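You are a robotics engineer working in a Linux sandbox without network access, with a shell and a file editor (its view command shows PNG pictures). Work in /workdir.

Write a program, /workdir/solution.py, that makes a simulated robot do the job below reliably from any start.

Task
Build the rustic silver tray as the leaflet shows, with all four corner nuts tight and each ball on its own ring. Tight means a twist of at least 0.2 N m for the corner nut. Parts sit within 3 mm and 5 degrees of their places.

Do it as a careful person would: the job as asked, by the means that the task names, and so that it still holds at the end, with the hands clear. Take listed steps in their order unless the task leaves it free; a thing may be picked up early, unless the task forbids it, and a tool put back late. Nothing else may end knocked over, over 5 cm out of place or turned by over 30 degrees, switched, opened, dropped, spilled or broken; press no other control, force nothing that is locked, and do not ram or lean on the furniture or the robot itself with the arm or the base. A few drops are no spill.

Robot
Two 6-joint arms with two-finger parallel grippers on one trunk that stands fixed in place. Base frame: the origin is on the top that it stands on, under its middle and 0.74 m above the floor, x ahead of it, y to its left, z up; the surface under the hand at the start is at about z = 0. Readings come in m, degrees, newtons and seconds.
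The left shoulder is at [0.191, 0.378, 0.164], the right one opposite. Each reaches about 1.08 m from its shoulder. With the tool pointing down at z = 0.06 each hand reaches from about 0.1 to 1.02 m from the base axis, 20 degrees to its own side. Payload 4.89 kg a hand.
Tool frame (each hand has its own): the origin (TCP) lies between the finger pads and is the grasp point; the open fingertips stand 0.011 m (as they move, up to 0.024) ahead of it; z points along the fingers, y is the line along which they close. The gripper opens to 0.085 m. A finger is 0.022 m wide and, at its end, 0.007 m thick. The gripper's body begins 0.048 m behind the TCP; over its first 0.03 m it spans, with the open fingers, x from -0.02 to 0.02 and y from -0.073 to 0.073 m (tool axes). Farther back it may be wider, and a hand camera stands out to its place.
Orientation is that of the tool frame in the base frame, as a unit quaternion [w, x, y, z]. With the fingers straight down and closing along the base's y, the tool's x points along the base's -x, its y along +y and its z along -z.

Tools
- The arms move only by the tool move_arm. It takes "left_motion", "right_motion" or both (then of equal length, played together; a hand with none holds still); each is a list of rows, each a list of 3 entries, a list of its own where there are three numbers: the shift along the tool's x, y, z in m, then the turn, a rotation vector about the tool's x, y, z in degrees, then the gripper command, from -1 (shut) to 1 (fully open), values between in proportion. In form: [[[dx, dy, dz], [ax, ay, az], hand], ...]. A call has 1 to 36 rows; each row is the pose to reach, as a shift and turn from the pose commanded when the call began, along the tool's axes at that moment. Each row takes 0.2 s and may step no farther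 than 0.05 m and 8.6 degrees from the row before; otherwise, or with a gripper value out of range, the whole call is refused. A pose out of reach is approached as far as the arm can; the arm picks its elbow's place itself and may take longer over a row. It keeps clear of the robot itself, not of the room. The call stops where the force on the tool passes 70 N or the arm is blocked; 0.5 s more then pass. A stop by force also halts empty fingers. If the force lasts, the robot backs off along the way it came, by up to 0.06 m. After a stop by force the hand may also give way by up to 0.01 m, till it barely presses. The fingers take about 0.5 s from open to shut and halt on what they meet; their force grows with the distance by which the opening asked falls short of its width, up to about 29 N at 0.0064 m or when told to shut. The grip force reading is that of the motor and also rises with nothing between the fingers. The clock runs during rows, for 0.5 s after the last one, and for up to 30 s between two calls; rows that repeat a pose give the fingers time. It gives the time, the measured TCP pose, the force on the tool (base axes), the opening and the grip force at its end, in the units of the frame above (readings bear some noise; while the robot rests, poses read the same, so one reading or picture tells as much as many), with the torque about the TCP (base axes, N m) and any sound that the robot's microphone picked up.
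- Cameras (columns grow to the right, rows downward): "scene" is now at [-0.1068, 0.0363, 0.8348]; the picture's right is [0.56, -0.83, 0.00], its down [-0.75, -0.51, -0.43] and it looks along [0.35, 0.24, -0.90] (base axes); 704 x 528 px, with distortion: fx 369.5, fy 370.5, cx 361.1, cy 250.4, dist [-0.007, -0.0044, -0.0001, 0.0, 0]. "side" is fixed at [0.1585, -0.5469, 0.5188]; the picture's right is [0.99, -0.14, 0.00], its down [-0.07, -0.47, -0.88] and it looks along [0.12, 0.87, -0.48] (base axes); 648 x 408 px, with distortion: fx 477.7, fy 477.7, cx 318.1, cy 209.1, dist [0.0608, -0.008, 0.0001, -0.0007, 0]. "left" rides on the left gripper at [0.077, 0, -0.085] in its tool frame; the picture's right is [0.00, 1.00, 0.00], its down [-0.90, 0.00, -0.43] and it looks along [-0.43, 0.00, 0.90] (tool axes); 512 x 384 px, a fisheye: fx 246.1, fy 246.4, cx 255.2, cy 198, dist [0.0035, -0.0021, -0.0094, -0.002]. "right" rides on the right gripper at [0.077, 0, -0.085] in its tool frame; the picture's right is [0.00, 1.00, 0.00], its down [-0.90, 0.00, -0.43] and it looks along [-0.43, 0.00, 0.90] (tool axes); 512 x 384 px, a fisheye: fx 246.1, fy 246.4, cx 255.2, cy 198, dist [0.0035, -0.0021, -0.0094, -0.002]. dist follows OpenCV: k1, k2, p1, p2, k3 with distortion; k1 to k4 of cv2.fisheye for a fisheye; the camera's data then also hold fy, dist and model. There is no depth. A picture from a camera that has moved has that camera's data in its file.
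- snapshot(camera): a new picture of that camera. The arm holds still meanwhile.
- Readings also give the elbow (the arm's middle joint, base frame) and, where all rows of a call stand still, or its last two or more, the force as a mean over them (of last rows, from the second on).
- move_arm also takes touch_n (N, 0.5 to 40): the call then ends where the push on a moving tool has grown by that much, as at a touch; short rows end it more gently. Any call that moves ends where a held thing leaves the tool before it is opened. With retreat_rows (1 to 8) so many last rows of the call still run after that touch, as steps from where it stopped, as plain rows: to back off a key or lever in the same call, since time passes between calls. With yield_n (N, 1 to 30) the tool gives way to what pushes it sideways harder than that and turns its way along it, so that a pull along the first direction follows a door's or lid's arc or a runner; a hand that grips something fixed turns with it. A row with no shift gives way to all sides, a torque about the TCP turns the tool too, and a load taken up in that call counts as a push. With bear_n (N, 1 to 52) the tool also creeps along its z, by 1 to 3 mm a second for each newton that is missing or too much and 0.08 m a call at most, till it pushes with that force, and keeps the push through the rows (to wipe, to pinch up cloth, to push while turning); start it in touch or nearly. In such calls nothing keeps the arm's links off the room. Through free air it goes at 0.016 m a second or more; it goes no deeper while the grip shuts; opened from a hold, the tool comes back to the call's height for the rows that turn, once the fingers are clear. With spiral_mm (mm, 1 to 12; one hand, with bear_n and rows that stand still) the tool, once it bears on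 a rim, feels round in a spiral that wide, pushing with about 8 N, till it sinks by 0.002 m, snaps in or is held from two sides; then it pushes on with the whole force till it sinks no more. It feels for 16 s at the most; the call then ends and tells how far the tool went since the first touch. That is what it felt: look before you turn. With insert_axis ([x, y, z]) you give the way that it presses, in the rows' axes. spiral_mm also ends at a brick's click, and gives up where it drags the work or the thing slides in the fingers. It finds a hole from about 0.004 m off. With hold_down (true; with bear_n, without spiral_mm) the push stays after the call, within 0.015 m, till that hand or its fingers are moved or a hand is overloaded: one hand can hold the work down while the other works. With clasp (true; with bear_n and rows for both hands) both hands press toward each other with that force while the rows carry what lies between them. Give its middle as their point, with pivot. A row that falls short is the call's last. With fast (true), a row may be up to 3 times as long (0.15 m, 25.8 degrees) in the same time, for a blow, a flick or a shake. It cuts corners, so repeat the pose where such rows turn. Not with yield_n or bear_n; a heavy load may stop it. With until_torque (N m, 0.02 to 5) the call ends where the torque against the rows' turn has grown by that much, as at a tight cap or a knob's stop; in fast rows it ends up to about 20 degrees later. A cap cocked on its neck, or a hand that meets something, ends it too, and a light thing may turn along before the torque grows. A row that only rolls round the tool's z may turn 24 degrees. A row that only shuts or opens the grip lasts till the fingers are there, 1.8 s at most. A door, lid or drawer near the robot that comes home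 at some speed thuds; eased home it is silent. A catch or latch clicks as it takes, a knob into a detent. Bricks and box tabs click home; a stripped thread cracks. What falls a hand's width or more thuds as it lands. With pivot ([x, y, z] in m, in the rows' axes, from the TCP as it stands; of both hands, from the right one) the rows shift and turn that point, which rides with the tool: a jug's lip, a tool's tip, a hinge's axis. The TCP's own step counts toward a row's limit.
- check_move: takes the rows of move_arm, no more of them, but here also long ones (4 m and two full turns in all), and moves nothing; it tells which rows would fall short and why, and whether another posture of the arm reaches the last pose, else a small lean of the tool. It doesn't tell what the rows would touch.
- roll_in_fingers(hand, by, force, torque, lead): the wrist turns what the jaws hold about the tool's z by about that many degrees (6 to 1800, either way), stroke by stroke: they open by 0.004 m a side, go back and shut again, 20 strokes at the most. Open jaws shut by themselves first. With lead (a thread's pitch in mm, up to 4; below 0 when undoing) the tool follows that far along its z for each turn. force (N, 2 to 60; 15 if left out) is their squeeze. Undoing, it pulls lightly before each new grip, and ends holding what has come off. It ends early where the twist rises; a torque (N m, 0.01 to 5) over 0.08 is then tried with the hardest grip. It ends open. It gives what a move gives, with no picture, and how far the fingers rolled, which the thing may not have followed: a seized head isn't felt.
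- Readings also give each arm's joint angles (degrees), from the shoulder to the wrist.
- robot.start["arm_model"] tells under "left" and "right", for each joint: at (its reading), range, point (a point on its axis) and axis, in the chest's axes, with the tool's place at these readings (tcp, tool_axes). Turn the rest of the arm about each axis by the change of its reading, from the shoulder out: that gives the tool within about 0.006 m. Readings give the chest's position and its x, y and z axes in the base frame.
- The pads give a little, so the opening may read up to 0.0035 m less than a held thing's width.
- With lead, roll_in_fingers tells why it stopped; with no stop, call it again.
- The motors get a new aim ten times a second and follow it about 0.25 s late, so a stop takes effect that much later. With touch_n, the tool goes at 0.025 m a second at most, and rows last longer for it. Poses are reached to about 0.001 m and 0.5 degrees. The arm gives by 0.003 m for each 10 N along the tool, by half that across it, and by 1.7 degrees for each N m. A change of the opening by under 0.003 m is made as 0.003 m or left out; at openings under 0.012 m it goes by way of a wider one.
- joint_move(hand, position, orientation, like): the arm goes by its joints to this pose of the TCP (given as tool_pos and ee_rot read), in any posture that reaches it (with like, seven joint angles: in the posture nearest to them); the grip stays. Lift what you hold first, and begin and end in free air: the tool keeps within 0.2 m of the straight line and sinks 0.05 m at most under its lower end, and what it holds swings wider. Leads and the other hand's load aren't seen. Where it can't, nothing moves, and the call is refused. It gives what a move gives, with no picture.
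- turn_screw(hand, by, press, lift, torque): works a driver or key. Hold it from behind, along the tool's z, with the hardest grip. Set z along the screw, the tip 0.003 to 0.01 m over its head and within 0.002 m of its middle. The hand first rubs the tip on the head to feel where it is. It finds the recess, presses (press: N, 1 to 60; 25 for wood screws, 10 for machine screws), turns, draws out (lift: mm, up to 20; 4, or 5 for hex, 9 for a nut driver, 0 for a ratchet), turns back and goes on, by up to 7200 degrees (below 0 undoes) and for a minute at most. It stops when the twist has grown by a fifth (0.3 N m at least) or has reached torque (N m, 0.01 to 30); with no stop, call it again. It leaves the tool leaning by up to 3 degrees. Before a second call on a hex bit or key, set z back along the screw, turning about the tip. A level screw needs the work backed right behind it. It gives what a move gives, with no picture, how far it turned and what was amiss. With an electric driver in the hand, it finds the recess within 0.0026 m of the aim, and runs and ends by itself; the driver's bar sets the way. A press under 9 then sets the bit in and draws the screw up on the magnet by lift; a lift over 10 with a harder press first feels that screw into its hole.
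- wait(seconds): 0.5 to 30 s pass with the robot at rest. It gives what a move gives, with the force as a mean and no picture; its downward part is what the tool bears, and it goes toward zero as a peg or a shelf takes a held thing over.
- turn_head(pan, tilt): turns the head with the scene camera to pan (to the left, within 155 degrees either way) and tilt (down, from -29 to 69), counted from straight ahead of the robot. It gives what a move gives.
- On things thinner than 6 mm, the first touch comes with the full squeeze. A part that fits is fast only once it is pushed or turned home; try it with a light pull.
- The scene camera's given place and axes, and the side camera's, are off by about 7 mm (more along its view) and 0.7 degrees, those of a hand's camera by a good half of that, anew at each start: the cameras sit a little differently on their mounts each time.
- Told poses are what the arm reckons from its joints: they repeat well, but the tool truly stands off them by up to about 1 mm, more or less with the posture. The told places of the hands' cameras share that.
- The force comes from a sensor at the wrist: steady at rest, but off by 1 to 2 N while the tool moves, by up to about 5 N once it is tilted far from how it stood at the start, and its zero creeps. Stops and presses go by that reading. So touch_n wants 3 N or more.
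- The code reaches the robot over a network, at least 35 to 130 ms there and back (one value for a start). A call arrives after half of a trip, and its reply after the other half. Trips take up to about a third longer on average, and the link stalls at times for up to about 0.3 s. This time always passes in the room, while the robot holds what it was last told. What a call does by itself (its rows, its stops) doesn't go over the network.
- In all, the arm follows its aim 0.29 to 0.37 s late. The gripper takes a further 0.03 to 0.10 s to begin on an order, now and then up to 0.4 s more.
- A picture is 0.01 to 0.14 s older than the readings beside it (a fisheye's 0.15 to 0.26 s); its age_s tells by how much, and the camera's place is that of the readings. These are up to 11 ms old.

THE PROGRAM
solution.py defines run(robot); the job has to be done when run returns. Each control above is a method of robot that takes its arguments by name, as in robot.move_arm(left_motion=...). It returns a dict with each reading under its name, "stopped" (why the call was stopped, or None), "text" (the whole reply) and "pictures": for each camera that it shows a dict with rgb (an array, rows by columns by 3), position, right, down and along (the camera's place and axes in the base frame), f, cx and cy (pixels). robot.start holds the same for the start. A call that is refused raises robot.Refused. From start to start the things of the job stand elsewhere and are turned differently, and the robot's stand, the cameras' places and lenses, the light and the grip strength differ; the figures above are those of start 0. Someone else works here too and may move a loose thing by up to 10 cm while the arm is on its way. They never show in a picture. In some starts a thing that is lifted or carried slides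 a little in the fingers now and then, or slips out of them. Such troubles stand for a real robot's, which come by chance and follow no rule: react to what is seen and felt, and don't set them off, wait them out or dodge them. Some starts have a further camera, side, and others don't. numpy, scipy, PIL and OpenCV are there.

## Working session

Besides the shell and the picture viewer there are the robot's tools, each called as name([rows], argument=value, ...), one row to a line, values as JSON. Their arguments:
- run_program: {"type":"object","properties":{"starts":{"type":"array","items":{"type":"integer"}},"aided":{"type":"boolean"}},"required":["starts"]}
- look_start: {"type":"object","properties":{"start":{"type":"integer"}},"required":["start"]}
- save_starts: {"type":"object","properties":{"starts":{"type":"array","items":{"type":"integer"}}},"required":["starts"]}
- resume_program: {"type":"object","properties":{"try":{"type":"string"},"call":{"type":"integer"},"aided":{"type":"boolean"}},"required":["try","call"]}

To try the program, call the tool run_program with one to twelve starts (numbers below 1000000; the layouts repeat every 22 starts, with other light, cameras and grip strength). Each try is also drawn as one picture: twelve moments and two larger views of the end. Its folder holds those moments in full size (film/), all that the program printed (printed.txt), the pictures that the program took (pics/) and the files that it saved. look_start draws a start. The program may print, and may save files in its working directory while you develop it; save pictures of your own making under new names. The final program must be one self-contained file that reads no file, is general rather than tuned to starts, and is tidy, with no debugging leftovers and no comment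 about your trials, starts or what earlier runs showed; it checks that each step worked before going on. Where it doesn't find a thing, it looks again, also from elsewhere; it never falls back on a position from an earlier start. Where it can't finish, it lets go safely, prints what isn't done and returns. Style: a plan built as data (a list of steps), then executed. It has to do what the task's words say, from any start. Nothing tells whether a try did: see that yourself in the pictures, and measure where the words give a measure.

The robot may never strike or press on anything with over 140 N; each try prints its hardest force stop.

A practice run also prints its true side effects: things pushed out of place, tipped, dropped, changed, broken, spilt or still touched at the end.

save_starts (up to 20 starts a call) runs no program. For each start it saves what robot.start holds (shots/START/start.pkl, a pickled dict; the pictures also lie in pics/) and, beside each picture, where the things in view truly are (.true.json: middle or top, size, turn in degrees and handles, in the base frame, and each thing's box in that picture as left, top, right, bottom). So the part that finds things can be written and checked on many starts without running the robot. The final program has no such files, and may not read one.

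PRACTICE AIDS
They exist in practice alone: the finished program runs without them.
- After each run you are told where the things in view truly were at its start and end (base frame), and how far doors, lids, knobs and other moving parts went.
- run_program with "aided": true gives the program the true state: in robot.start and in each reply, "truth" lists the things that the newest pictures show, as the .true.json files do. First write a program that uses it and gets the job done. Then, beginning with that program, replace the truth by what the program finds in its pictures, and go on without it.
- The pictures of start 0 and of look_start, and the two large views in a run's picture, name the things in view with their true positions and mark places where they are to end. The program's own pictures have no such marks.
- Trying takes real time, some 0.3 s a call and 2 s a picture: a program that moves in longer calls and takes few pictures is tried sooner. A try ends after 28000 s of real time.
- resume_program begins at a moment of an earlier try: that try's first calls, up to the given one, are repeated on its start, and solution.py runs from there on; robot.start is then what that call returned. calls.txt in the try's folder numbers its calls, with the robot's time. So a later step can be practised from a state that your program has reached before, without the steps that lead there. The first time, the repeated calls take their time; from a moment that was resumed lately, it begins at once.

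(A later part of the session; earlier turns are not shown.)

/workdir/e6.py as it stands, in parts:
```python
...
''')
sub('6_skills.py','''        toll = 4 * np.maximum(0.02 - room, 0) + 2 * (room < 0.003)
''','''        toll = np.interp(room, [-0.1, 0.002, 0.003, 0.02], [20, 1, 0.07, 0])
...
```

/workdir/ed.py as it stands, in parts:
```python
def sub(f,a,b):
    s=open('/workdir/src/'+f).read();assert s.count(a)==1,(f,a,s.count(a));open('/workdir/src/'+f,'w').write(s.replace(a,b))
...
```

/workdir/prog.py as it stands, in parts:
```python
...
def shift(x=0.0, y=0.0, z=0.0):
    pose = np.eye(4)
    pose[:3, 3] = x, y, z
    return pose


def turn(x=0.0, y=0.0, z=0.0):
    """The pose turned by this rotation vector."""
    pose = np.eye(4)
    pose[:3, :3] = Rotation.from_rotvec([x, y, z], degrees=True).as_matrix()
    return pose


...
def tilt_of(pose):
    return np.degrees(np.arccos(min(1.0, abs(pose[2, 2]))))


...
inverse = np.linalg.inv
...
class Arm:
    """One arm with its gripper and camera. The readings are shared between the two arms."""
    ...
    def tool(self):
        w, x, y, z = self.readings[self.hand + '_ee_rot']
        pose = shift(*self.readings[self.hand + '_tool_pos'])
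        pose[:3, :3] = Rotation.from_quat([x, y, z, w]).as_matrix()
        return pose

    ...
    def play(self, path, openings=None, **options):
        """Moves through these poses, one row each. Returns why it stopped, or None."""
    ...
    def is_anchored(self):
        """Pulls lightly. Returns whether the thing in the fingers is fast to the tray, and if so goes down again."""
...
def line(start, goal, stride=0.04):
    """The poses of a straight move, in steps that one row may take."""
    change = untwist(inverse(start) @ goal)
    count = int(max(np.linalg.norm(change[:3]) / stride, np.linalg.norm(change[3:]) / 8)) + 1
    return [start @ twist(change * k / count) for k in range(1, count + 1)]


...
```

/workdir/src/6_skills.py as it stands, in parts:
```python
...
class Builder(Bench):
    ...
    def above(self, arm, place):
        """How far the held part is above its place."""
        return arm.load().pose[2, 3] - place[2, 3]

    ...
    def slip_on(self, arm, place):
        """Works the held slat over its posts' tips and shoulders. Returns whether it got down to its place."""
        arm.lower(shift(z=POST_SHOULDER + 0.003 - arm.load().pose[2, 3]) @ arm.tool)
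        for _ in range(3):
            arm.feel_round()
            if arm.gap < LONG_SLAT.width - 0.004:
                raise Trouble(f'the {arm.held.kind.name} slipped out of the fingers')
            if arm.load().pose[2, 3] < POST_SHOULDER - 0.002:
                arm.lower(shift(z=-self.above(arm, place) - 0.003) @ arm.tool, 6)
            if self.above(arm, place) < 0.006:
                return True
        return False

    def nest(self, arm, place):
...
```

View /workdir/v/m1.png

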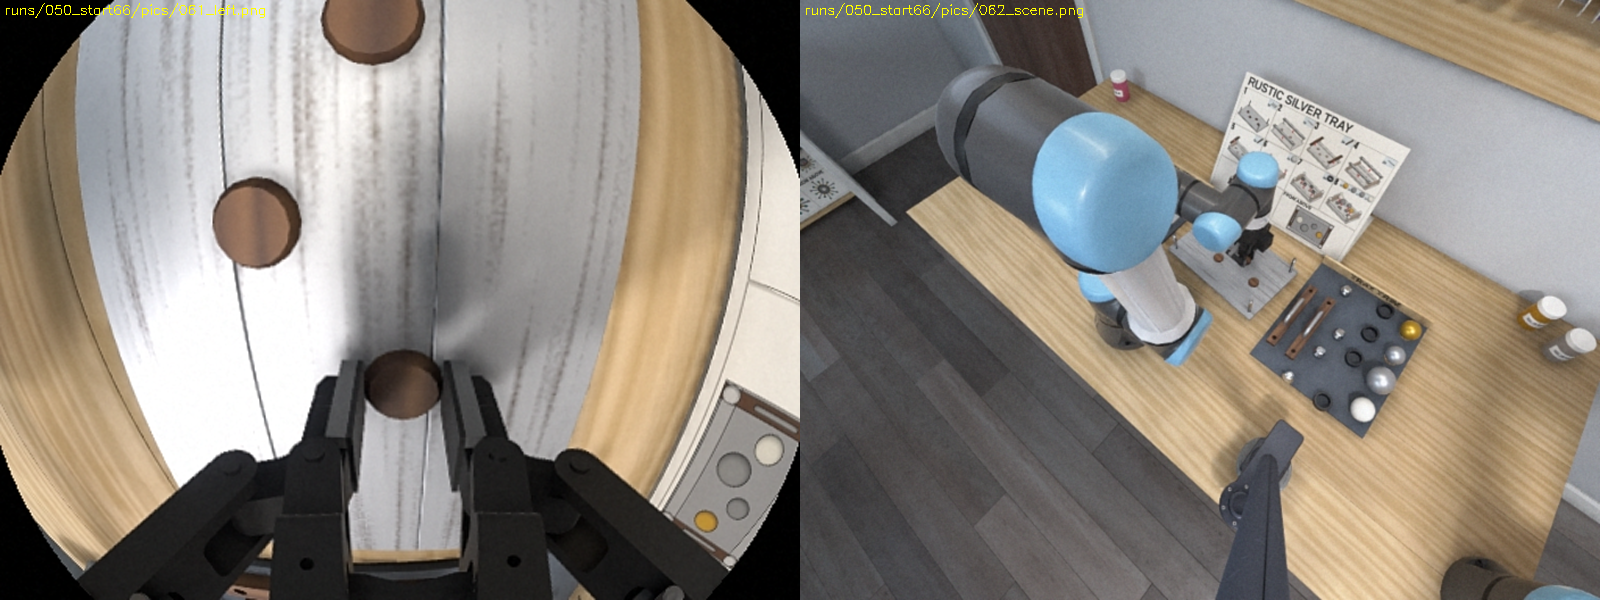

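```bash
cd /workdir; grep -l "^\[53\]   STOP" runs/*/log.txt; grep -h -B6 -A3 "^\[53\]   STOP" runs/*/log.txt | cut -c1-160; cat > solution.py <<'E'
import sys; sys.path.insert(0,'/workdir')
from prog import *
def run(robot):
    rd=dict(robot.start);a=Arm(robot,'left',rd);a.opening=0.0
    print(a.tool[:3,3].round(4),rd['left_wrist_force'],rd['left_moment'],a.gap)
    t=a.tool;c=shift(.2954,.3319,0)@turn(z=-88.82);g=inverse(c)@t
    for k in range(1,8):
        f=shift(.2952+.01*k,.3317,0)@turn(z=-88.79-6.5*(k>0))
        s=a.play(line(a.tool,f@g,.008),touch_n=15)
        print(a.tool[:3,3].round(4),round(tilt_of(a.tool),2),rd['left_wrist_force'],rd['left_moment'],a.gap,s and s[:70])
E
```

```text
runs/035_start38/log.txt
[42]   touch (322.8,381.0,34.7 y9.98 t0.1) dz 3.4
[48]   track False 1 (367.9,335.6,0.0 y81.36 t0.0) 0.94
[48]   find_tray (352.4,332.3,0.0 y53.47 t0.0) 0.93
[48] path 6 (352.4,332.3,0.0 y53.47 t0.0) (382.4,332.3,0.0 y85.97 t0.0) strain 4.49 -> 0.64
[50]   track True 1 (352.4,332.6,0.0 y53.39 t0.0) 0.94
[52]   touch (351.7,366.5,34.7 y53.75 t0.3) dz 3.4
[53]   STOP stopped in row 1 (left hand): the force on the tool passed its limit at 70 N (the readings are from after the stop); the commanded pose is now the m
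[58]   track True 1 (382.5,331.2,0.0 y85.40 t0.0) 0.93
[58]   find_tray (382.5,331.2,0.0 y85.40 t0.0) 0.93
[58] path 1 (382.5,331.2,0.0 y85.40 t0.0) (382.5,331.2,0.0 y85.40 t0.0) strain 0.60 -> 0.60
```

resume_program(try="046_start66", call=44)

```text
start 66: the program ran to its end; ended at 169 s after 7 calls; force stops 0; side effects: tray floor is still touched; picture: runs/051_start66/film.png
truly, at the start (base frame, m): plank floor middle [0.296, 0.332, 0.035], turned -89.0 degrees; long slat middle [0.318, 0.53, 0.014], turned 0.0 degrees; long slat middle [0.318, 0.576, 0.014], turned 0.0 degrees; long slat middle [0.318, 0.622, 0.014], turned 0.0 degrees; long slat middle [0.318, 0.668, 0.014], turned 0.0 degrees; short slat middle [0.303, 0.714, 0.014], turned 0.0 degrees; short slat middle [0.353, 0.778, 0.014], turned 174.0 degrees; tray handle middle [0.303, 0.132, 0.03], turned 0.0 degrees; tray handle middle [0.303, 0.082, 0.03], turned 0.0 degrees; ball ring middle [0.177, -0.024, 0.016], turned 119.0 degrees; white plastered ball middle [0.208, -0.093, 0.033], turned -90.0 degrees; ball ring middle [0.299, -0.029, 0.016], turned -90.0 degrees; large silver ball middle [0.281, -0.093, 0.039], turned -90.0 degrees; ball ring middle [0.372, -0.029, 0.016], turned -90.0 degrees; small silver ball middle [0.354, -0.093, 0.029], turned -90.0 degrees; ball ring middle [0.445, -0.029, 0.016], turned -90.0 degrees
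truly, at the end (base frame, m): plank floor middle [0.365, 0.332, 0.035], turned -95.0 degrees; long slat middle [0.318, 0.53, 0.014], turned 0.0 degrees; long slat middle [0.318, 0.576, 0.014], turned 0.0 degrees; long slat middle [0.318, 0.622, 0.014], turned 0.0 degrees; long slat middle [0.318, 0.668, 0.014], turned 0.0 degrees; short slat middle [0.303, 0.714, 0.014], turned 0.0 degrees; short slat middle [0.353, 0.778, 0.014], turned 174.0 degrees; tray handle middle [0.303, 0.132, 0.03], turned 0.0 degrees; tray handle middle [0.303, 0.082, 0.03], turned 0.0 degrees; ball ring middle [0.177, -0.024, 0.016], turned 119.0 degrees; white plastered ball middle [0.208, -0.093, 0.033], turned -90.0 degrees; ball ring middle [0.299, -0.029, 0.016], turned -90.0 degrees; large silver ball middle [0.281, -0.093, 0.039], turned -90.0 degrees; ball ring middle [0.372, -0.029, 0.016], turned -90.0 degrees; small silver ball middle [0.354, -0.093, 0.029], turned -90.0 degrees; ball ring middle [0.445, -0.029, 0.016], turned -90.0 degrees
[0.3169 0.3056 0.0363] [-3.0, -0.1, 6.8] [-0.03, 0.47, -0.04] 0.0265
[0.3232 0.3035 0.0362] 0.32 [-0.4, 0.7, 1.0] [-0.09, 0.26, 0.39] 0.0265 None
[0.3341 0.3024 0.0361] 0.32 [-3.1, 0.0, -0.1] [0.0, -0.09, 0.05] 0.0265 None
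[0.343  0.3032 0.0363] 0.32 [-2.6, -0.2, -0.2] [-0.07, -0.13, 0.06] 0.0265 None
[0.3535 0.3035 0.0363] 0.41 [-0.1, 0.3, 1.6] [-0.06, 0.29, 0.03] 0.0265 stopped in row 2 (left hand): the force on the tool changed by as much
[0.3626 0.3028 0.0364] 0.41 [-1.9, -0.4, 1.3] [-0.03, 0.16, 0.04] 0.0265 None
[0.3737 0.303  0.0362] 0.46 [-1.8, -0.3, 0.7] [0.06, -0.26, 0.06] 0.0265 None
[0.3842 0.3036 0.0362] 0.16 [-0.1, -0.1, -0.2] [0.03, 0.0, 0.12] 0.0265 None
```

```bash
cd /workdir; python3 - <<'E'
from ed import *
sub('6_skills.py',"""            if self.above(arm, place) < 0.006:
                return True
        return False
""","""            if self.above(arm, place) < 0.006:
                break
        return self.above(arm, place) < 0.009
""")
E
./st.sh ""
```

```text
(no output)
```

run_program(starts=[67,70,71,72,74,75,77,78,79,80,82,85])

```text
start 67: the program ran to its end; ended at 1484 s after 726 calls; force stops 0; side effects: none; picture: runs/052_start67/film.png
truly, at the start (base frame, m): plank floor middle [0.322, 0.319, 0.035], turned -8.0 degrees; long slat middle [0.318, 0.53, 0.014], turned 0.0 degrees; long slat middle [0.318, 0.576, 0.014], turned 0.0 degrees; long slat middle [0.318, 0.622, 0.014], turned 0.0 degrees; long slat middle [0.318, 0.668, 0.014], turned 0.0 degrees; short slat middle [0.303, 0.714, 0.014], turned 0.0 degrees; short slat middle [0.277, 0.775, 0.014], turned -173.0 degrees; tray handle middle [0.303, 0.132, 0.03], turned 0.0 degrees; tray handle middle [0.303, 0.082, 0.03], turned 0.0 degrees; ball ring middle [0.226, -0.029, 0.016], turned -90.0 degrees; white plastered ball middle [0.208, -0.093, 0.033], turned -90.0 degrees; ball ring middle [0.299, -0.029, 0.016], turned -90.0 degrees; large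 silver ball middle [0.281, -0.093, 0.039], turned -90.0 degrees; ball ring middle [0.372, -0.029, 0.016], turned -90.0 degrees; small silver ball middle [0.354, -0.093, 0.029], turned -90.0 degrees; ball ring middle [0.445, -0.029, 0.016], turned -90.0 degrees
truly, at the end (base frame, m): plank floor middle [0.379, 0.331, 0.035], turned 83.0 degrees; long slat middle [0.304, 0.34, 0.018], turned -97.0 degrees; long slat middle [0.453, 0.322, 0.042], turned -97.0 degrees; long slat middle [0.453, 0.322, 0.018], turned 83.0 degrees; long slat middle [0.305, 0.34, 0.042], turned -97.0 degrees; short slat middle [0.363, 0.207, 0.03], turned -7.0 degrees; short slat middle [0.395, 0.454, 0.03], turned 173.0 degrees; tray handle middle [0.395, 0.454, 0.07], turned -7.0 degrees; tray handle middle [0.363, 0.206, 0.07], turned -7.0 degrees; ball ring middle [0.362, 0.36, 0.02], turned 158.0 degrees; white plastered ball middle [0.358, 0.252, 0.044], turned 172.0 degrees; ball ring middle [0.396, 0.302, 0.02], turned -143.0 degrees; large silver ball middle [0.396, 0.302, 0.051], turned -82.0 degrees; ball ring middle [0.358, 0.252, 0.02], turned 143.0 degrees; small silver ball middle [0.362, 0.36, 0.04], turned 68.0 degrees; ball ring middle [0.401, 0.41, 0.02], turned -22.0 degrees
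177 layer 3: long slat 1: the fingers missed the long slat
real 1281

start 70: the program ran to its end; ended at 1404 s after 687 calls; force stops 0; side effects: none; picture: runs/052_start70/film.png
truly, at the start (base frame, m): plank floor middle [0.241, 0.323, 0.035], turned 82.0 degrees; long slat middle [0.318, 0.53, 0.014], turned 0.0 degrees; long slat middle [0.318, 0.576, 0.014], turned 0.0 degrees; long slat middle [0.318, 0.622, 0.014], turned 0.0 degrees; long slat middle [0.318, 0.668, 0.014], turned 0.0 degrees; short slat middle [0.303, 0.714, 0.014], turned 0.0 degrees; short slat middle [0.303, 0.76, 0.014], turned 0.0 degrees; tray handle middle [0.303, 0.132, 0.03], turned 0.0 degrees; tray handle middle [0.303, 0.082, 0.03], turned 0.0 degrees; ball ring middle [0.226, -0.029, 0.016], turned -90.0 degrees; white plastered ball middle [0.179, -0.104, 0.031], turned -92.0 degrees; ball ring middle [0.299, -0.029, 0.016], turned -90.0 degrees; large silver ball middle [0.281, -0.093, 0.039], turned -90.0 degrees; ball ring middle [0.372, -0.029, 0.016], turned -90.0 degrees; small silver ball middle [0.354, -0.093, 0.029], turned -90.0 degrees; ball ring middle [0.445, -0.029, 0.016], turned -90.0 degrees
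truly, at the end (base frame, m): plank floor middle [0.375, 0.34, 0.035], turned 81.0 degrees; long slat middle [0.301, 0.351, 0.018], turned -99.0 degrees; long slat middle [0.449, 0.329, 0.042], turned -98.0 degrees; long slat middle [0.449, 0.329, 0.018], turned 81.0 degrees; long slat middle [0.301, 0.351, 0.042], turned 82.0 degrees; short slat middle [0.356, 0.217, 0.03], turned -9.0 degrees; short slat middle [0.394, 0.464, 0.03], turned -9.0 degrees; tray handle middle [0.356, 0.217, 0.07], turned -8.0 degrees; tray handle middle [0.393, 0.463, 0.07], turned -9.0 degrees; ball ring middle [0.392, 0.31, 0.02], turned -98.0 degrees; white plastered ball middle [0.351, 0.261, 0.044], turned 169.0 degrees; ball ring middle [0.359, 0.37, 0.02], turned 38.0 degrees; large silver ball middle [0.392, 0.31, 0.051], turned -83.0 degrees; ball ring middle [0.351, 0.261, 0.02], turned 141.0 degrees; small silver ball middle [0.359, 0.37, 0.04], turned 68.0 degrees; ball ring middle [0.4, 0.419, 0.02], turned -23.0 degrees
real 1170

start 71: the program ran to its end; ended at 1378 s after 689 calls; force stops 0; side effects: none; picture: runs/052_start71/film.png
truly, at the start (base frame, m): plank floor middle [0.318, -0.21, 0.035], turned -4.0 degrees; long slat middle [0.368, -0.02, 0.014], turned 0.0 degrees; long slat middle [0.368, 0.026, 0.014], turned 0.0 degrees; long slat middle [0.368, 0.072, 0.014], turned 0.0 degrees; long slat middle [0.368, 0.118, 0.014], turned 0.0 degrees; short slat middle [0.353, 0.164, 0.014], turned 0.0 degrees; short slat middle [0.353, 0.21, 0.014], turned 0.0 degrees; tray handle middle [0.353, -0.418, 0.03], turned 0.0 degrees; tray handle middle [0.353, -0.468, 0.03], turned 0.0 degrees; ball ring middle [0.225, -0.575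, 0.016], turned 12.0 degrees; white plastered ball middle [0.258, -0.643, 0.033], turned -90.0 degrees; ball ring middle [0.349, -0.579, 0.016], turned -90.0 degrees; large silver ball middle [0.331, -0.643, 0.039], turned -90.0 degrees; ball ring middle [0.422, -0.579, 0.016], turned -90.0 degrees; small silver ball middle [0.404, -0.643, 0.029], turned -90.0 degrees; ball ring middle [0.495, -0.579, 0.016], turned -90.0 degrees
truly, at the end (base frame, m): plank floor middle [0.365, -0.219, 0.035], turned -42.0 degrees; long slat middle [0.415, -0.163, 0.018], turned 138.0 degrees; long slat middle [0.414, -0.163, 0.042], turned -42.0 degrees; long slat middle [0.315, -0.274, 0.018], turned 138.0 degrees; long slat middle [0.315, -0.274, 0.042], turned 138.0 degrees; short slat middle [0.272, -0.134, 0.03], turned 48.0 degrees; short slat middle [0.458, -0.302, 0.03], turned -132.0 degrees; tray handle middle [0.457, -0.302, 0.07], turned 48.0 degrees; tray handle middle [0.272, -0.135, 0.07], turned 48.0 degrees; ball ring middle [0.399, -0.221, 0.02], turned 105.0 degrees; white plastered ball middle [0.312, -0.154, 0.044], turned 48.0 degrees; ball ring middle [0.33, -0.216, 0.02], turned 93.0 degrees; large silver ball middle [0.33, -0.216, 0.051], turned 152.0 degrees; ball ring middle [0.312, -0.154, 0.02], turned 18.0 degrees; small silver ball middle [0.399, -0.221, 0.04], turned -57.0 degrees; ball ring middle [0.418, -0.283, 0.02], turned -148.0 degrees
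real 1172

start 72: the program ran to its end; ended at 1411 s after 709 calls; force stops 0; side effects: none; picture: runs/052_start72/film.png
truly, at the start (base frame, m): plank floor middle [0.281, 0.35, 0.035], turned -17.0 degrees; long slat middle [0.318, 0.53, 0.014], turned 0.0 degrees; long slat middle [0.318, 0.576, 0.014], turned 0.0 degrees; long slat middle [0.318, 0.622, 0.014], turned 0.0 degrees; long slat middle [0.318, 0.668, 0.014], turned 0.0 degrees; short slat middle [0.303, 0.714, 0.014], turned 0.0 degrees; short slat middle [0.26, 0.78, 0.014], turned -21.0 degrees; tray handle middle [0.303, 0.132, 0.03], turned 0.0 degrees; tray handle middle [0.378, 0.093, 0.03], turned -1.0 degrees; ball ring middle [0.179, -0.023, 0.016], turned 91.0 degrees; white plastered ball middle [0.208, -0.093, 0.033], turned -90.0 degrees; ball ring middle [0.299, -0.029, 0.016], turned -90.0 degrees; large silver ball middle [0.281, -0.093, 0.039], turned -90.0 degrees; ball ring middle [0.372, -0.029, 0.016], turned -90.0 degrees; small silver ball middle [0.354, -0.093, 0.029], turned -90.0 degrees; ball ring middle [0.445, -0.029, 0.016], turned -90.0 degrees
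truly, at the end (base frame, m): plank floor middle [0.379, 0.337, 0.035], turned -92.0 degrees; long slat middle [0.304, 0.34, 0.018], turned -92.0 degrees; long slat middle [0.304, 0.34, 0.042], turned 88.0 degrees; long slat middle [0.455, 0.334, 0.018], turned 88.0 degrees; long slat middle [0.454, 0.335, 0.042], turned 88.0 degrees; short slat middle [0.383, 0.462, 0.03], turned 179.0 degrees; short slat middle [0.375, 0.212, 0.03], turned -2.0 degrees; tray handle middle [0.384, 0.461, 0.07], turned 178.0 degrees; tray handle middle [0.375, 0.211, 0.07], turned -2.0 degrees; ball ring middle [0.359, 0.364, 0.02], turned -61.0 degrees; white plastered ball middle [0.394, 0.418, 0.044], turned -2.0 degrees; ball ring middle [0.399, 0.309, 0.02], turned -137.0 degrees; large silver ball middle [0.359, 0.364, 0.051], turned -77.0 degrees; ball ring middle [0.394, 0.418, 0.02], turned -40.0 degrees; small silver ball middle [0.399, 0.309, 0.04], turned -106.0 degrees; ball ring middle [0.365, 0.256, 0.02], turned 163.0 degrees
real 1203

start 74: the program ran to its end; ended at 1533 s after 753 calls; force stops 0; side effects: none; picture: runs/052_start74/film.png
truly, at the start (base frame, m): plank floor middle [0.311, -0.226, 0.035], turned -163.0 degrees; long slat middle [0.368, -0.024, 0.014], turned 1.0 degrees; long slat middle [0.367, 0.022, 0.014], turned 1.0 degrees; long slat middle [0.366, 0.068, 0.014], turned 1.0 degrees; long slat middle [0.365, 0.114, 0.014], turned 1.0 degrees; short slat middle [0.349, 0.16, 0.014], turned 1.0 degrees; short slat middle [0.349, 0.206, 0.014], turned 1.0 degrees; tray handle middle [0.353, -0.418, 0.03], turned 0.0 degrees; tray handle middle [0.353, -0.468, 0.03], turned 0.0 degrees; ball ring middle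 [0.227, -0.559, 0.016], turned -90.0 degrees; white plastered ball middle [0.258, -0.643, 0.033], turned -90.0 degrees; ball ring middle [0.489, -0.472, 0.016], turned 83.0 degrees; large silver ball middle [0.331, -0.643, 0.039], turned -90.0 degrees; ball ring middle [0.422, -0.579, 0.016], turned -90.0 degrees; small silver ball middle [0.404, -0.643, 0.029], turned -90.0 degrees; ball ring middle [0.495, -0.579, 0.016], turned -90.0 degrees
truly, at the end (base frame, m): plank floor middle [0.36, -0.215, 0.035], turned 152.0 degrees; long slat middle [0.396, -0.148, 0.018], turned 152.0 degrees; long slat middle [0.325, -0.281, 0.042], turned 152.0 degrees; long slat middle [0.325, -0.281, 0.018], turned 152.0 degrees; long slat middle [0.395, -0.149, 0.042], turned 152.0 degrees; short slat middle [0.47, -0.273, 0.03], turned -118.0 degrees; short slat middle [0.25, -0.156, 0.03], turned -118.0 degrees; tray handle middle [0.25, -0.156, 0.07], turned -118.0 degrees; tray handle middle [0.471, -0.273, 0.07], turned -118.0 degrees; ball ring middle [0.427, -0.264, 0.02], turned 92.0 degrees; white plastered ball middle [0.294, -0.166, 0.044], turned 62.0 degrees; ball ring middle [0.327, -0.22, 0.02], turned -35.0 degrees; large silver ball middle [0.327, -0.22, 0.051], turned 167.0 degrees; ball ring middle [0.294, -0.166, 0.02], turned 17.0 degrees; small silver ball middle [0.394, -0.209, 0.04], turned -43.0 degrees; ball ring middle [0.394, -0.209, 0.02], turned -28.0 degrees
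114 layer 2: short slat 1: the short slat lies far off its place in the fi
real 1278

start 75: the program ran to its end; ended at 1361 s after 682 calls; force stops 0; side effects: none; picture: runs/052_start75/film.png
truly, at the start (base frame, m): plank floor middle [0.306, 0.329, 0.035], turned -83.0 degrees; long slat middle [0.318, 0.53, 0.014], turned 0.0 degrees; long slat middle [0.318, 0.576, 0.014], turned 0.0 degrees; long slat middle [0.318, 0.622, 0.014], turned 0.0 degrees; long slat middle [0.318, 0.668, 0.014], turned 0.0 degrees; short slat middle [0.303, 0.714, 0.014], turned 0.0 degrees; short slat middle [0.303, 0.76, 0.014], turned 0.0 degrees; tray handle middle [0.303, 0.132, 0.03], turned 0.0 degrees; tray handle middle [0.303, 0.082, 0.03], turned 0.0 degrees; ball ring middle [0.226, -0.029, 0.016], turned -90.0 degrees; white plastered ball middle [0.208, -0.093, 0.033], turned -90.0 degrees; ball ring middle [0.299, -0.029, 0.016], turned -90.0 degrees; large silver ball middle [0.281, -0.093, 0.039], turned -90.0 degrees; ball ring middle [0.372, -0.029, 0.016], turned -90.0 degrees; small silver ball middle [0.354, -0.093, 0.029], turned -90.0 degrees; ball ring middle [0.445, -0.029, 0.016], turned -90.0 degrees
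truly, at the end (base frame, m): plank floor middle [0.387, 0.328, 0.035], turned -89.0 degrees; long slat middle [0.462, 0.33, 0.018], turned 91.0 degrees; long slat middle [0.312, 0.327, 0.042], turned 92.0 degrees; long slat middle [0.312, 0.327, 0.018], turned 91.0 degrees; long slat middle [0.462, 0.33, 0.042], turned 92.0 degrees; short slat middle [0.383, 0.453, 0.03], turned -178.0 degrees; short slat middle [0.39, 0.204, 0.03], turned 1.0 degrees; tray handle middle [0.391, 0.204, 0.07], turned 1.0 degrees; tray handle middle [0.384, 0.452, 0.07], turned -179.0 degrees; ball ring middle [0.366, 0.354, 0.02], turned 136.0 degrees; white plastered ball middle [0.397, 0.41, 0.044], turned 2.0 degrees; ball ring middle [0.409, 0.302, 0.02], turned -134.0 degrees; large silver ball middle [0.366, 0.354, 0.051], turned -73.0 degrees; ball ring middle [0.397, 0.41, 0.02], turned -29.0 degrees; small silver ball middle [0.409, 0.302, 0.04], turned -104.0 degrees; ball ring middle [0.378, 0.246, 0.02], turned 166.0 degrees
real 1123

start 77: the program ran to its end; ended at 1593 s after 776 calls; force stops 0; side effects: none; picture: runs/052_start77/film.png
truly, at the start (base frame, m): plank floor middle [0.294, -0.221, 0.035], turned 102.0 degrees; long slat middle [0.368, -0.02, 0.014], turned 0.0 degrees; long slat middle [0.368, 0.026, 0.014], turned 0.0 degrees; long slat middle [0.368, 0.072, 0.014], turned 0.0 degrees; long slat middle [0.368, 0.118, 0.014], turned 0.0 degrees; short slat middle [0.353, 0.164, 0.014], turned 0.0 degrees; short slat middle [0.353, 0.21, 0.014], turned 0.0 degrees; tray handle middle [0.353, -0.418, 0.03], turned 0.0 degrees; tray handle middle [0.353, -0.468, 0.03], turned 0.0 degrees; ball ring middle [0.276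, -0.579, 0.016], turned -90.0 degrees; white plastered ball middle [0.258, -0.643, 0.033], turned -90.0 degrees; ball ring middle [0.336, -0.57, 0.016], turned -118.0 degrees; large silver ball middle [0.331, -0.643, 0.039], turned -90.0 degrees; ball ring middle [0.422, -0.579, 0.016], turned -90.0 degrees; small silver ball middle [0.404, -0.643, 0.029], turned -90.0 degrees; ball ring middle [0.495, -0.579, 0.016], turned -90.0 degrees
truly, at the end (base frame, m): plank floor middle [0.383, -0.224, 0.035], turned 102.0 degrees; long slat middle [0.456, -0.208, 0.018], turned 102.0 degrees; long slat middle [0.456, -0.208, 0.042], turned 102.0 degrees; long slat middle [0.309, -0.24, 0.018], turned 102.0 degrees; long slat middle [0.309, -0.24, 0.042], turned 102.0 degrees; short slat middle [0.356, -0.102, 0.03], turned 12.0 degrees; short slat middle [0.408, -0.346, 0.03], turned 12.0 degrees; tray handle middle [0.408, -0.346, 0.07], turned 12.0 degrees; tray handle middle [0.356, -0.102, 0.07], turned 12.0 degrees; ball ring middle [0.408, -0.246, 0.02], turned -3.0 degrees; white plastered ball middle [0.377, -0.142, 0.044], turned 12.0 degrees; ball ring middle [0.357, -0.202, 0.02], turned -136.0 degrees; large silver ball middle [0.357, -0.202, 0.051], turned 132.0 degrees; ball ring middle [0.377, -0.142, 0.02], turned -18.0 degrees; small silver ball middle [0.408, -0.246, 0.04], turned -92.0 degrees; ball ring middle [0.388, -0.306, 0.02], turned 177.0 degrees
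107 layer 2: short slat 1: the right arm did not get to [0.35 0.16 0.09]: 
131 layer 2: short slat 1: no arm can take the short slat as it lies
real 1400

start 78: the program ran to its end; ended at 1427 s after 708 calls; force stops 0; side effects: none; picture: runs/052_start78/film.png
truly, at the start (base frame, m): plank floor middle [0.29, 0.33, 0.035], turned -24.0 degrees; long slat middle [0.318, 0.53, 0.014], turned 0.0 degrees; long slat middle [0.318, 0.576, 0.014], turned 0.0 degrees; long slat middle [0.318, 0.622, 0.014], turned 0.0 degrees; long slat middle [0.318, 0.668, 0.014], turned 0.0 degrees; short slat middle [0.303, 0.714, 0.014], turned 0.0 degrees; short slat middle [0.303, 0.76, 0.014], turned 0.0 degrees; tray handle middle [0.303, 0.132, 0.03], turned 0.0 degrees; tray handle middle [0.303, 0.082, 0.03], turned 0.0 degrees; ball ring middle [0.226, -0.029, 0.016], turned -90.0 degrees; white plastered ball middle [0.208, -0.093, 0.033], turned -90.0 degrees; ball ring middle [0.299, -0.029, 0.016], turned -90.0 degrees; large silver ball middle [0.281, -0.093, 0.039], turned -90.0 degrees; ball ring middle [0.372, -0.029, 0.016], turned -90.0 degrees; small silver ball middle [0.354, -0.093, 0.029], turned -90.0 degrees; ball ring middle [0.445, -0.029, 0.016], turned -90.0 degrees
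truly, at the end (base frame, m): plank floor middle [0.369, 0.333, 0.035], turned -94.0 degrees; long slat middle [0.444, 0.329, 0.018], turned -93.0 degrees; long slat middle [0.294, 0.338, 0.042], turned 87.0 degrees; long slat middle [0.294, 0.338, 0.018], turned 86.0 degrees; long slat middle [0.444, 0.329, 0.042], turned 87.0 degrees; short slat middle [0.362, 0.208, 0.03], turned -4.0 degrees; short slat middle [0.377, 0.458, 0.03], turned 176.0 degrees; tray handle middle [0.362, 0.209, 0.07], turned -3.0 degrees; tray handle middle [0.377, 0.457, 0.07], turned 176.0 degrees; ball ring middle [0.388, 0.304, 0.02], turned -18.0 degrees; white plastered ball middle [0.386, 0.413, 0.044], turned -4.0 degrees; ball ring middle [0.35, 0.361, 0.02], turned 42.0 degrees; large silver ball middle [0.35, 0.361, 0.051], turned -78.0 degrees; ball ring middle [0.386, 0.413, 0.02], turned -33.0 degrees; small silver ball middle [0.388, 0.304, 0.04], turned -108.0 degrees; ball ring middle [0.352, 0.252, 0.02], turned -167.0 degrees
real 1189

start 79: the program ran to its end; ended at 1505 s after 736 calls; force stops 0; side effects: none; picture: runs/052_start79/film.png
truly, at the start (base frame, m): plank floor middle [0.289, 0.333, 0.035], turned -83.0 degrees; long slat middle [0.318, 0.53, 0.014], turned 0.0 degrees; long slat middle [0.318, 0.576, 0.014], turned 0.0 degrees; long slat middle [0.318, 0.622, 0.014], turned 0.0 degrees; long slat middle [0.318, 0.668, 0.014], turned 0.0 degrees; short slat middle [0.303, 0.714, 0.014], turned 0.0 degrees; short slat middle [0.303, 0.76, 0.014], turned 0.0 degrees; tray handle middle [0.303, 0.132, 0.03], turned 0.0 degrees; tray handle middle [0.303, 0.082, 0.03], turned 0.0 degrees; ball ring middle [0.226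, -0.029, 0.016], turned -90.0 degrees; white plastered ball middle [0.208, -0.093, 0.033], turned -90.0 degrees; ball ring middle [0.299, -0.029, 0.016], turned -90.0 degrees; large silver ball middle [0.281, -0.093, 0.039], turned -90.0 degrees; ball ring middle [0.372, -0.029, 0.016], turned -90.0 degrees; small silver ball middle [0.354, -0.093, 0.029], turned -90.0 degrees; ball ring middle [0.445, -0.029, 0.016], turned -90.0 degrees
truly, at the end (base frame, m): plank floor middle [0.387, 0.333, 0.035], turned -93.0 degrees; long slat middle [0.462, 0.329, 0.018], turned -94.0 degrees; long slat middle [0.312, 0.338, 0.042], turned 87.0 degrees; long slat middle [0.312, 0.338, 0.018], turned 86.0 degrees; long slat middle [0.461, 0.33, 0.042], turned 87.0 degrees; short slat middle [0.394, 0.458, 0.03], turned 177.0 degrees; short slat middle [0.379, 0.209, 0.03], turned -3.0 degrees; tray handle middle [0.38, 0.209, 0.07], turned -3.0 degrees; tray handle middle [0.395, 0.458, 0.07], turned 176.0 degrees; ball ring middle [0.406, 0.305, 0.02], turned -18.0 degrees; white plastered ball middle [0.404, 0.413, 0.044], turned -4.0 degrees; ball ring middle [0.368, 0.361, 0.02], turned 27.0 degrees; large silver ball middle [0.368, 0.361, 0.051], turned -79.0 degrees; ball ring middle [0.404, 0.413, 0.02], turned -34.0 degrees; small silver ball middle [0.406, 0.305, 0.04], turned -109.0 degrees; ball ring middle [0.371, 0.252, 0.02], turned 162.0 degrees
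148 layer 2: short slat 2: the fingers missed the short slat
349 cap nut 2: the left arm did not get to [0.47 0.46 0.15]: stopped in ro
real 1289

start 80: the program ran to its end; ended at 1378 s after 677 calls; force stops 0; side effects: none; picture: runs/052_start80/film.png
truly, at the start (base frame, m): plank floor middle [0.309, 0.328, 0.035], turned -90.0 degrees; long slat middle [0.315, 0.524, 0.014], turned 3.0 degrees; long slat middle [0.312, 0.57, 0.014], turned 3.0 degrees; long slat middle [0.309, 0.616, 0.014], turned 3.0 degrees; long slat middle [0.307, 0.662, 0.014], turned 3.0 degrees; short slat middle [0.289, 0.707, 0.014], turned 3.0 degrees; short slat middle [0.286, 0.753, 0.014], turned 3.0 degrees; tray handle middle [0.303, 0.132, 0.03], turned 0.0 degrees; tray handle middle [0.303, 0.082, 0.03], turned 0.0 degrees; ball ring middle [0.173, -0.019, 0.016], turned -47.0 degrees; white plastered ball middle [0.208, -0.093, 0.033], turned -90.0 degrees; ball ring middle [0.25, -0.033, 0.016], turned -89.0 degrees; large silver ball middle [0.281, -0.093, 0.039], turned -90.0 degrees; ball ring middle [0.372, -0.029, 0.016], turned -90.0 degrees; small silver ball middle [0.354, -0.093, 0.029], turned -90.0 degrees; ball ring middle [0.442, -0.002, 0.016], turned -122.0 degrees
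truly, at the end (base frame, m): plank floor middle [0.385, 0.324, 0.035], turned -91.0 degrees; long slat middle [0.461, 0.323, 0.042], turned -91.0 degrees; long slat middle [0.311, 0.325, 0.042], turned 89.0 degrees; long slat middle [0.31, 0.326, 0.018], turned 89.0 degrees; long slat middle [0.46, 0.323, 0.018], turned 89.0 degrees; short slat middle [0.387, 0.449, 0.03], turned 179.0 degrees; short slat middle [0.383, 0.199, 0.03], turned -1.0 degrees; tray handle middle [0.383, 0.2, 0.07], turned -1.0 degrees; tray handle middle [0.387, 0.449, 0.07], turned 179.0 degrees; ball ring middle [0.399, 0.405, 0.02], turned 71.0 degrees; white plastered ball middle [0.399, 0.405, 0.044], turned 0.0 degrees; ball ring middle [0.373, 0.243, 0.02], turned -90.0 degrees; large silver ball middle [0.365, 0.351, 0.051], turned -77.0 degrees; ball ring middle [0.365, 0.351, 0.02], turned 44.0 degrees; small silver ball middle [0.406, 0.297, 0.04], turned -106.0 degrees; ball ring middle [0.406, 0.297, 0.02], turned -123.0 degrees
real 1160

start 82: the program ran to its end; ended at 1445 s after 727 calls; force stops 0; side effects: none; picture: runs/052_start82/film.png
truly, at the start (base frame, m): plank floor middle [0.299, 0.356, 0.035], turned 10.0 degrees; long slat middle [0.318, 0.53, 0.014], turned 0.0 degrees; long slat middle [0.318, 0.576, 0.014], turned 0.0 degrees; long slat middle [0.318, 0.622, 0.014], turned 0.0 degrees; long slat middle [0.318, 0.668, 0.014], turned 0.0 degrees; short slat middle [0.303, 0.714, 0.014], turned 0.0 degrees; short slat middle [0.298, 0.787, 0.014], turned -166.0 degrees; tray handle middle [0.303, 0.132, 0.03], turned 0.0 degrees; tray handle middle [0.303, 0.082, 0.03], turned 0.0 degrees; ball ring middle [0.226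, -0.029, 0.016], turned -90.0 degrees; white plastered ball middle [0.208, -0.093, 0.033], turned -90.0 degrees; ball ring middle [0.299, -0.029, 0.016], turned -90.0 degrees; large silver ball middle [0.281, -0.093, 0.039], turned -90.0 degrees; ball ring middle [0.372, -0.029, 0.016], turned -90.0 degrees; small silver ball middle [0.365, -0.125, 0.028], turned -115.0 degrees; ball ring middle [0.445, -0.029, 0.016], turned -90.0 degrees
truly, at the end (base frame, m): plank floor middle [0.368, 0.336, 0.035], turned 79.0 degrees; long slat middle [0.295, 0.35, 0.018], turned -101.0 degrees; long slat middle [0.442, 0.322, 0.042], turned -101.0 degrees; long slat middle [0.442, 0.321, 0.018], turned 79.0 degrees; long slat middle [0.295, 0.35, 0.042], turned 79.0 degrees; short slat middle [0.345, 0.213, 0.03], turned -11.0 degrees; short slat middle [0.392, 0.459, 0.03], turned 169.0 degrees; tray handle middle [0.392, 0.458, 0.07], turned -11.0 degrees; tray handle middle [0.344, 0.213, 0.07], turned -11.0 degrees; ball ring middle [0.354, 0.367, 0.02], turned 155.0 degrees; white plastered ball middle [0.342, 0.259, 0.044], turned 169.0 degrees; ball ring middle [0.383, 0.306, 0.02], turned -146.0 degrees; large silver ball middle [0.383, 0.306, 0.051], turned -86.0 degrees; ball ring middle [0.342, 0.259, 0.02], turned 169.0 degrees; small silver ball middle [0.354, 0.367, 0.04], turned 39.0 degrees; ball ring middle [0.396, 0.414, 0.02], turned -26.0 degrees
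real 1202

start 85: the program ran to its end; ended at 1437 s after 720 calls; force stops 0; side effects: none; picture: runs/052_start85/film.png
truly, at the start (base frame, m): plank floor middle [0.293, 0.35, 0.035], turned 165.0 degrees; long slat middle [0.318, 0.53, 0.014], turned 0.0 degrees; long slat middle [0.318, 0.576, 0.014], turned 0.0 degrees; long slat middle [0.318, 0.622, 0.014], turned 0.0 degrees; long slat middle [0.318, 0.668, 0.014], turned 0.0 degrees; short slat middle [0.303, 0.714, 0.014], turned 0.0 degrees; short slat middle [0.346, 0.77, 0.014], turned -2.0 degrees; tray handle middle [0.303, 0.132, 0.03], turned 0.0 degrees; tray handle middle [0.303, 0.082, 0.03], turned 0.0 degrees; ball ring middle [0.226, -0.029, 0.016], turned -90.0 degrees; white plastered ball middle [0.208, -0.093, 0.033], turned -90.0 degrees; ball ring middle [0.299, -0.029, 0.016], turned -90.0 degrees; large silver ball middle [0.281, -0.093, 0.039], turned -90.0 degrees; ball ring middle [0.372, -0.029, 0.016], turned -90.0 degrees; small silver ball middle [0.368, -0.12, 0.028], turned 6.0 degrees; ball ring middle [0.445, -0.029, 0.016], turned -90.0 degrees
truly, at the end (base frame, m): plank floor middle [0.369, 0.337, 0.035], turned -96.0 degrees; long slat middle [0.294, 0.346, 0.018], turned -96.0 degrees; long slat middle [0.295, 0.346, 0.042], turned 84.0 degrees; long slat middle [0.444, 0.329, 0.018], turned 84.0 degrees; long slat middle [0.443, 0.329, 0.042], turned -96.0 degrees; short slat middle [0.355, 0.213, 0.03], turned -6.0 degrees; short slat middle [0.383, 0.461, 0.03], turned -7.0 degrees; tray handle middle [0.382, 0.461, 0.07], turned -6.0 degrees; tray handle middle [0.356, 0.212, 0.07], turned -7.0 degrees; ball ring middle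 [0.39, 0.417, 0.02], turned 68.0 degrees; white plastered ball middle [0.347, 0.257, 0.044], turned 173.0 degrees; ball ring middle [0.351, 0.367, 0.02], turned 39.0 degrees; large silver ball middle [0.387, 0.308, 0.051], turned -81.0 degrees; ball ring middle [0.347, 0.257, 0.02], turned 173.0 degrees; small silver ball middle [0.351, 0.367, 0.04], turned 164.0 degrees; ball ring middle [0.387, 0.308, 0.02], turned -96.0 degrees
real 1205
```

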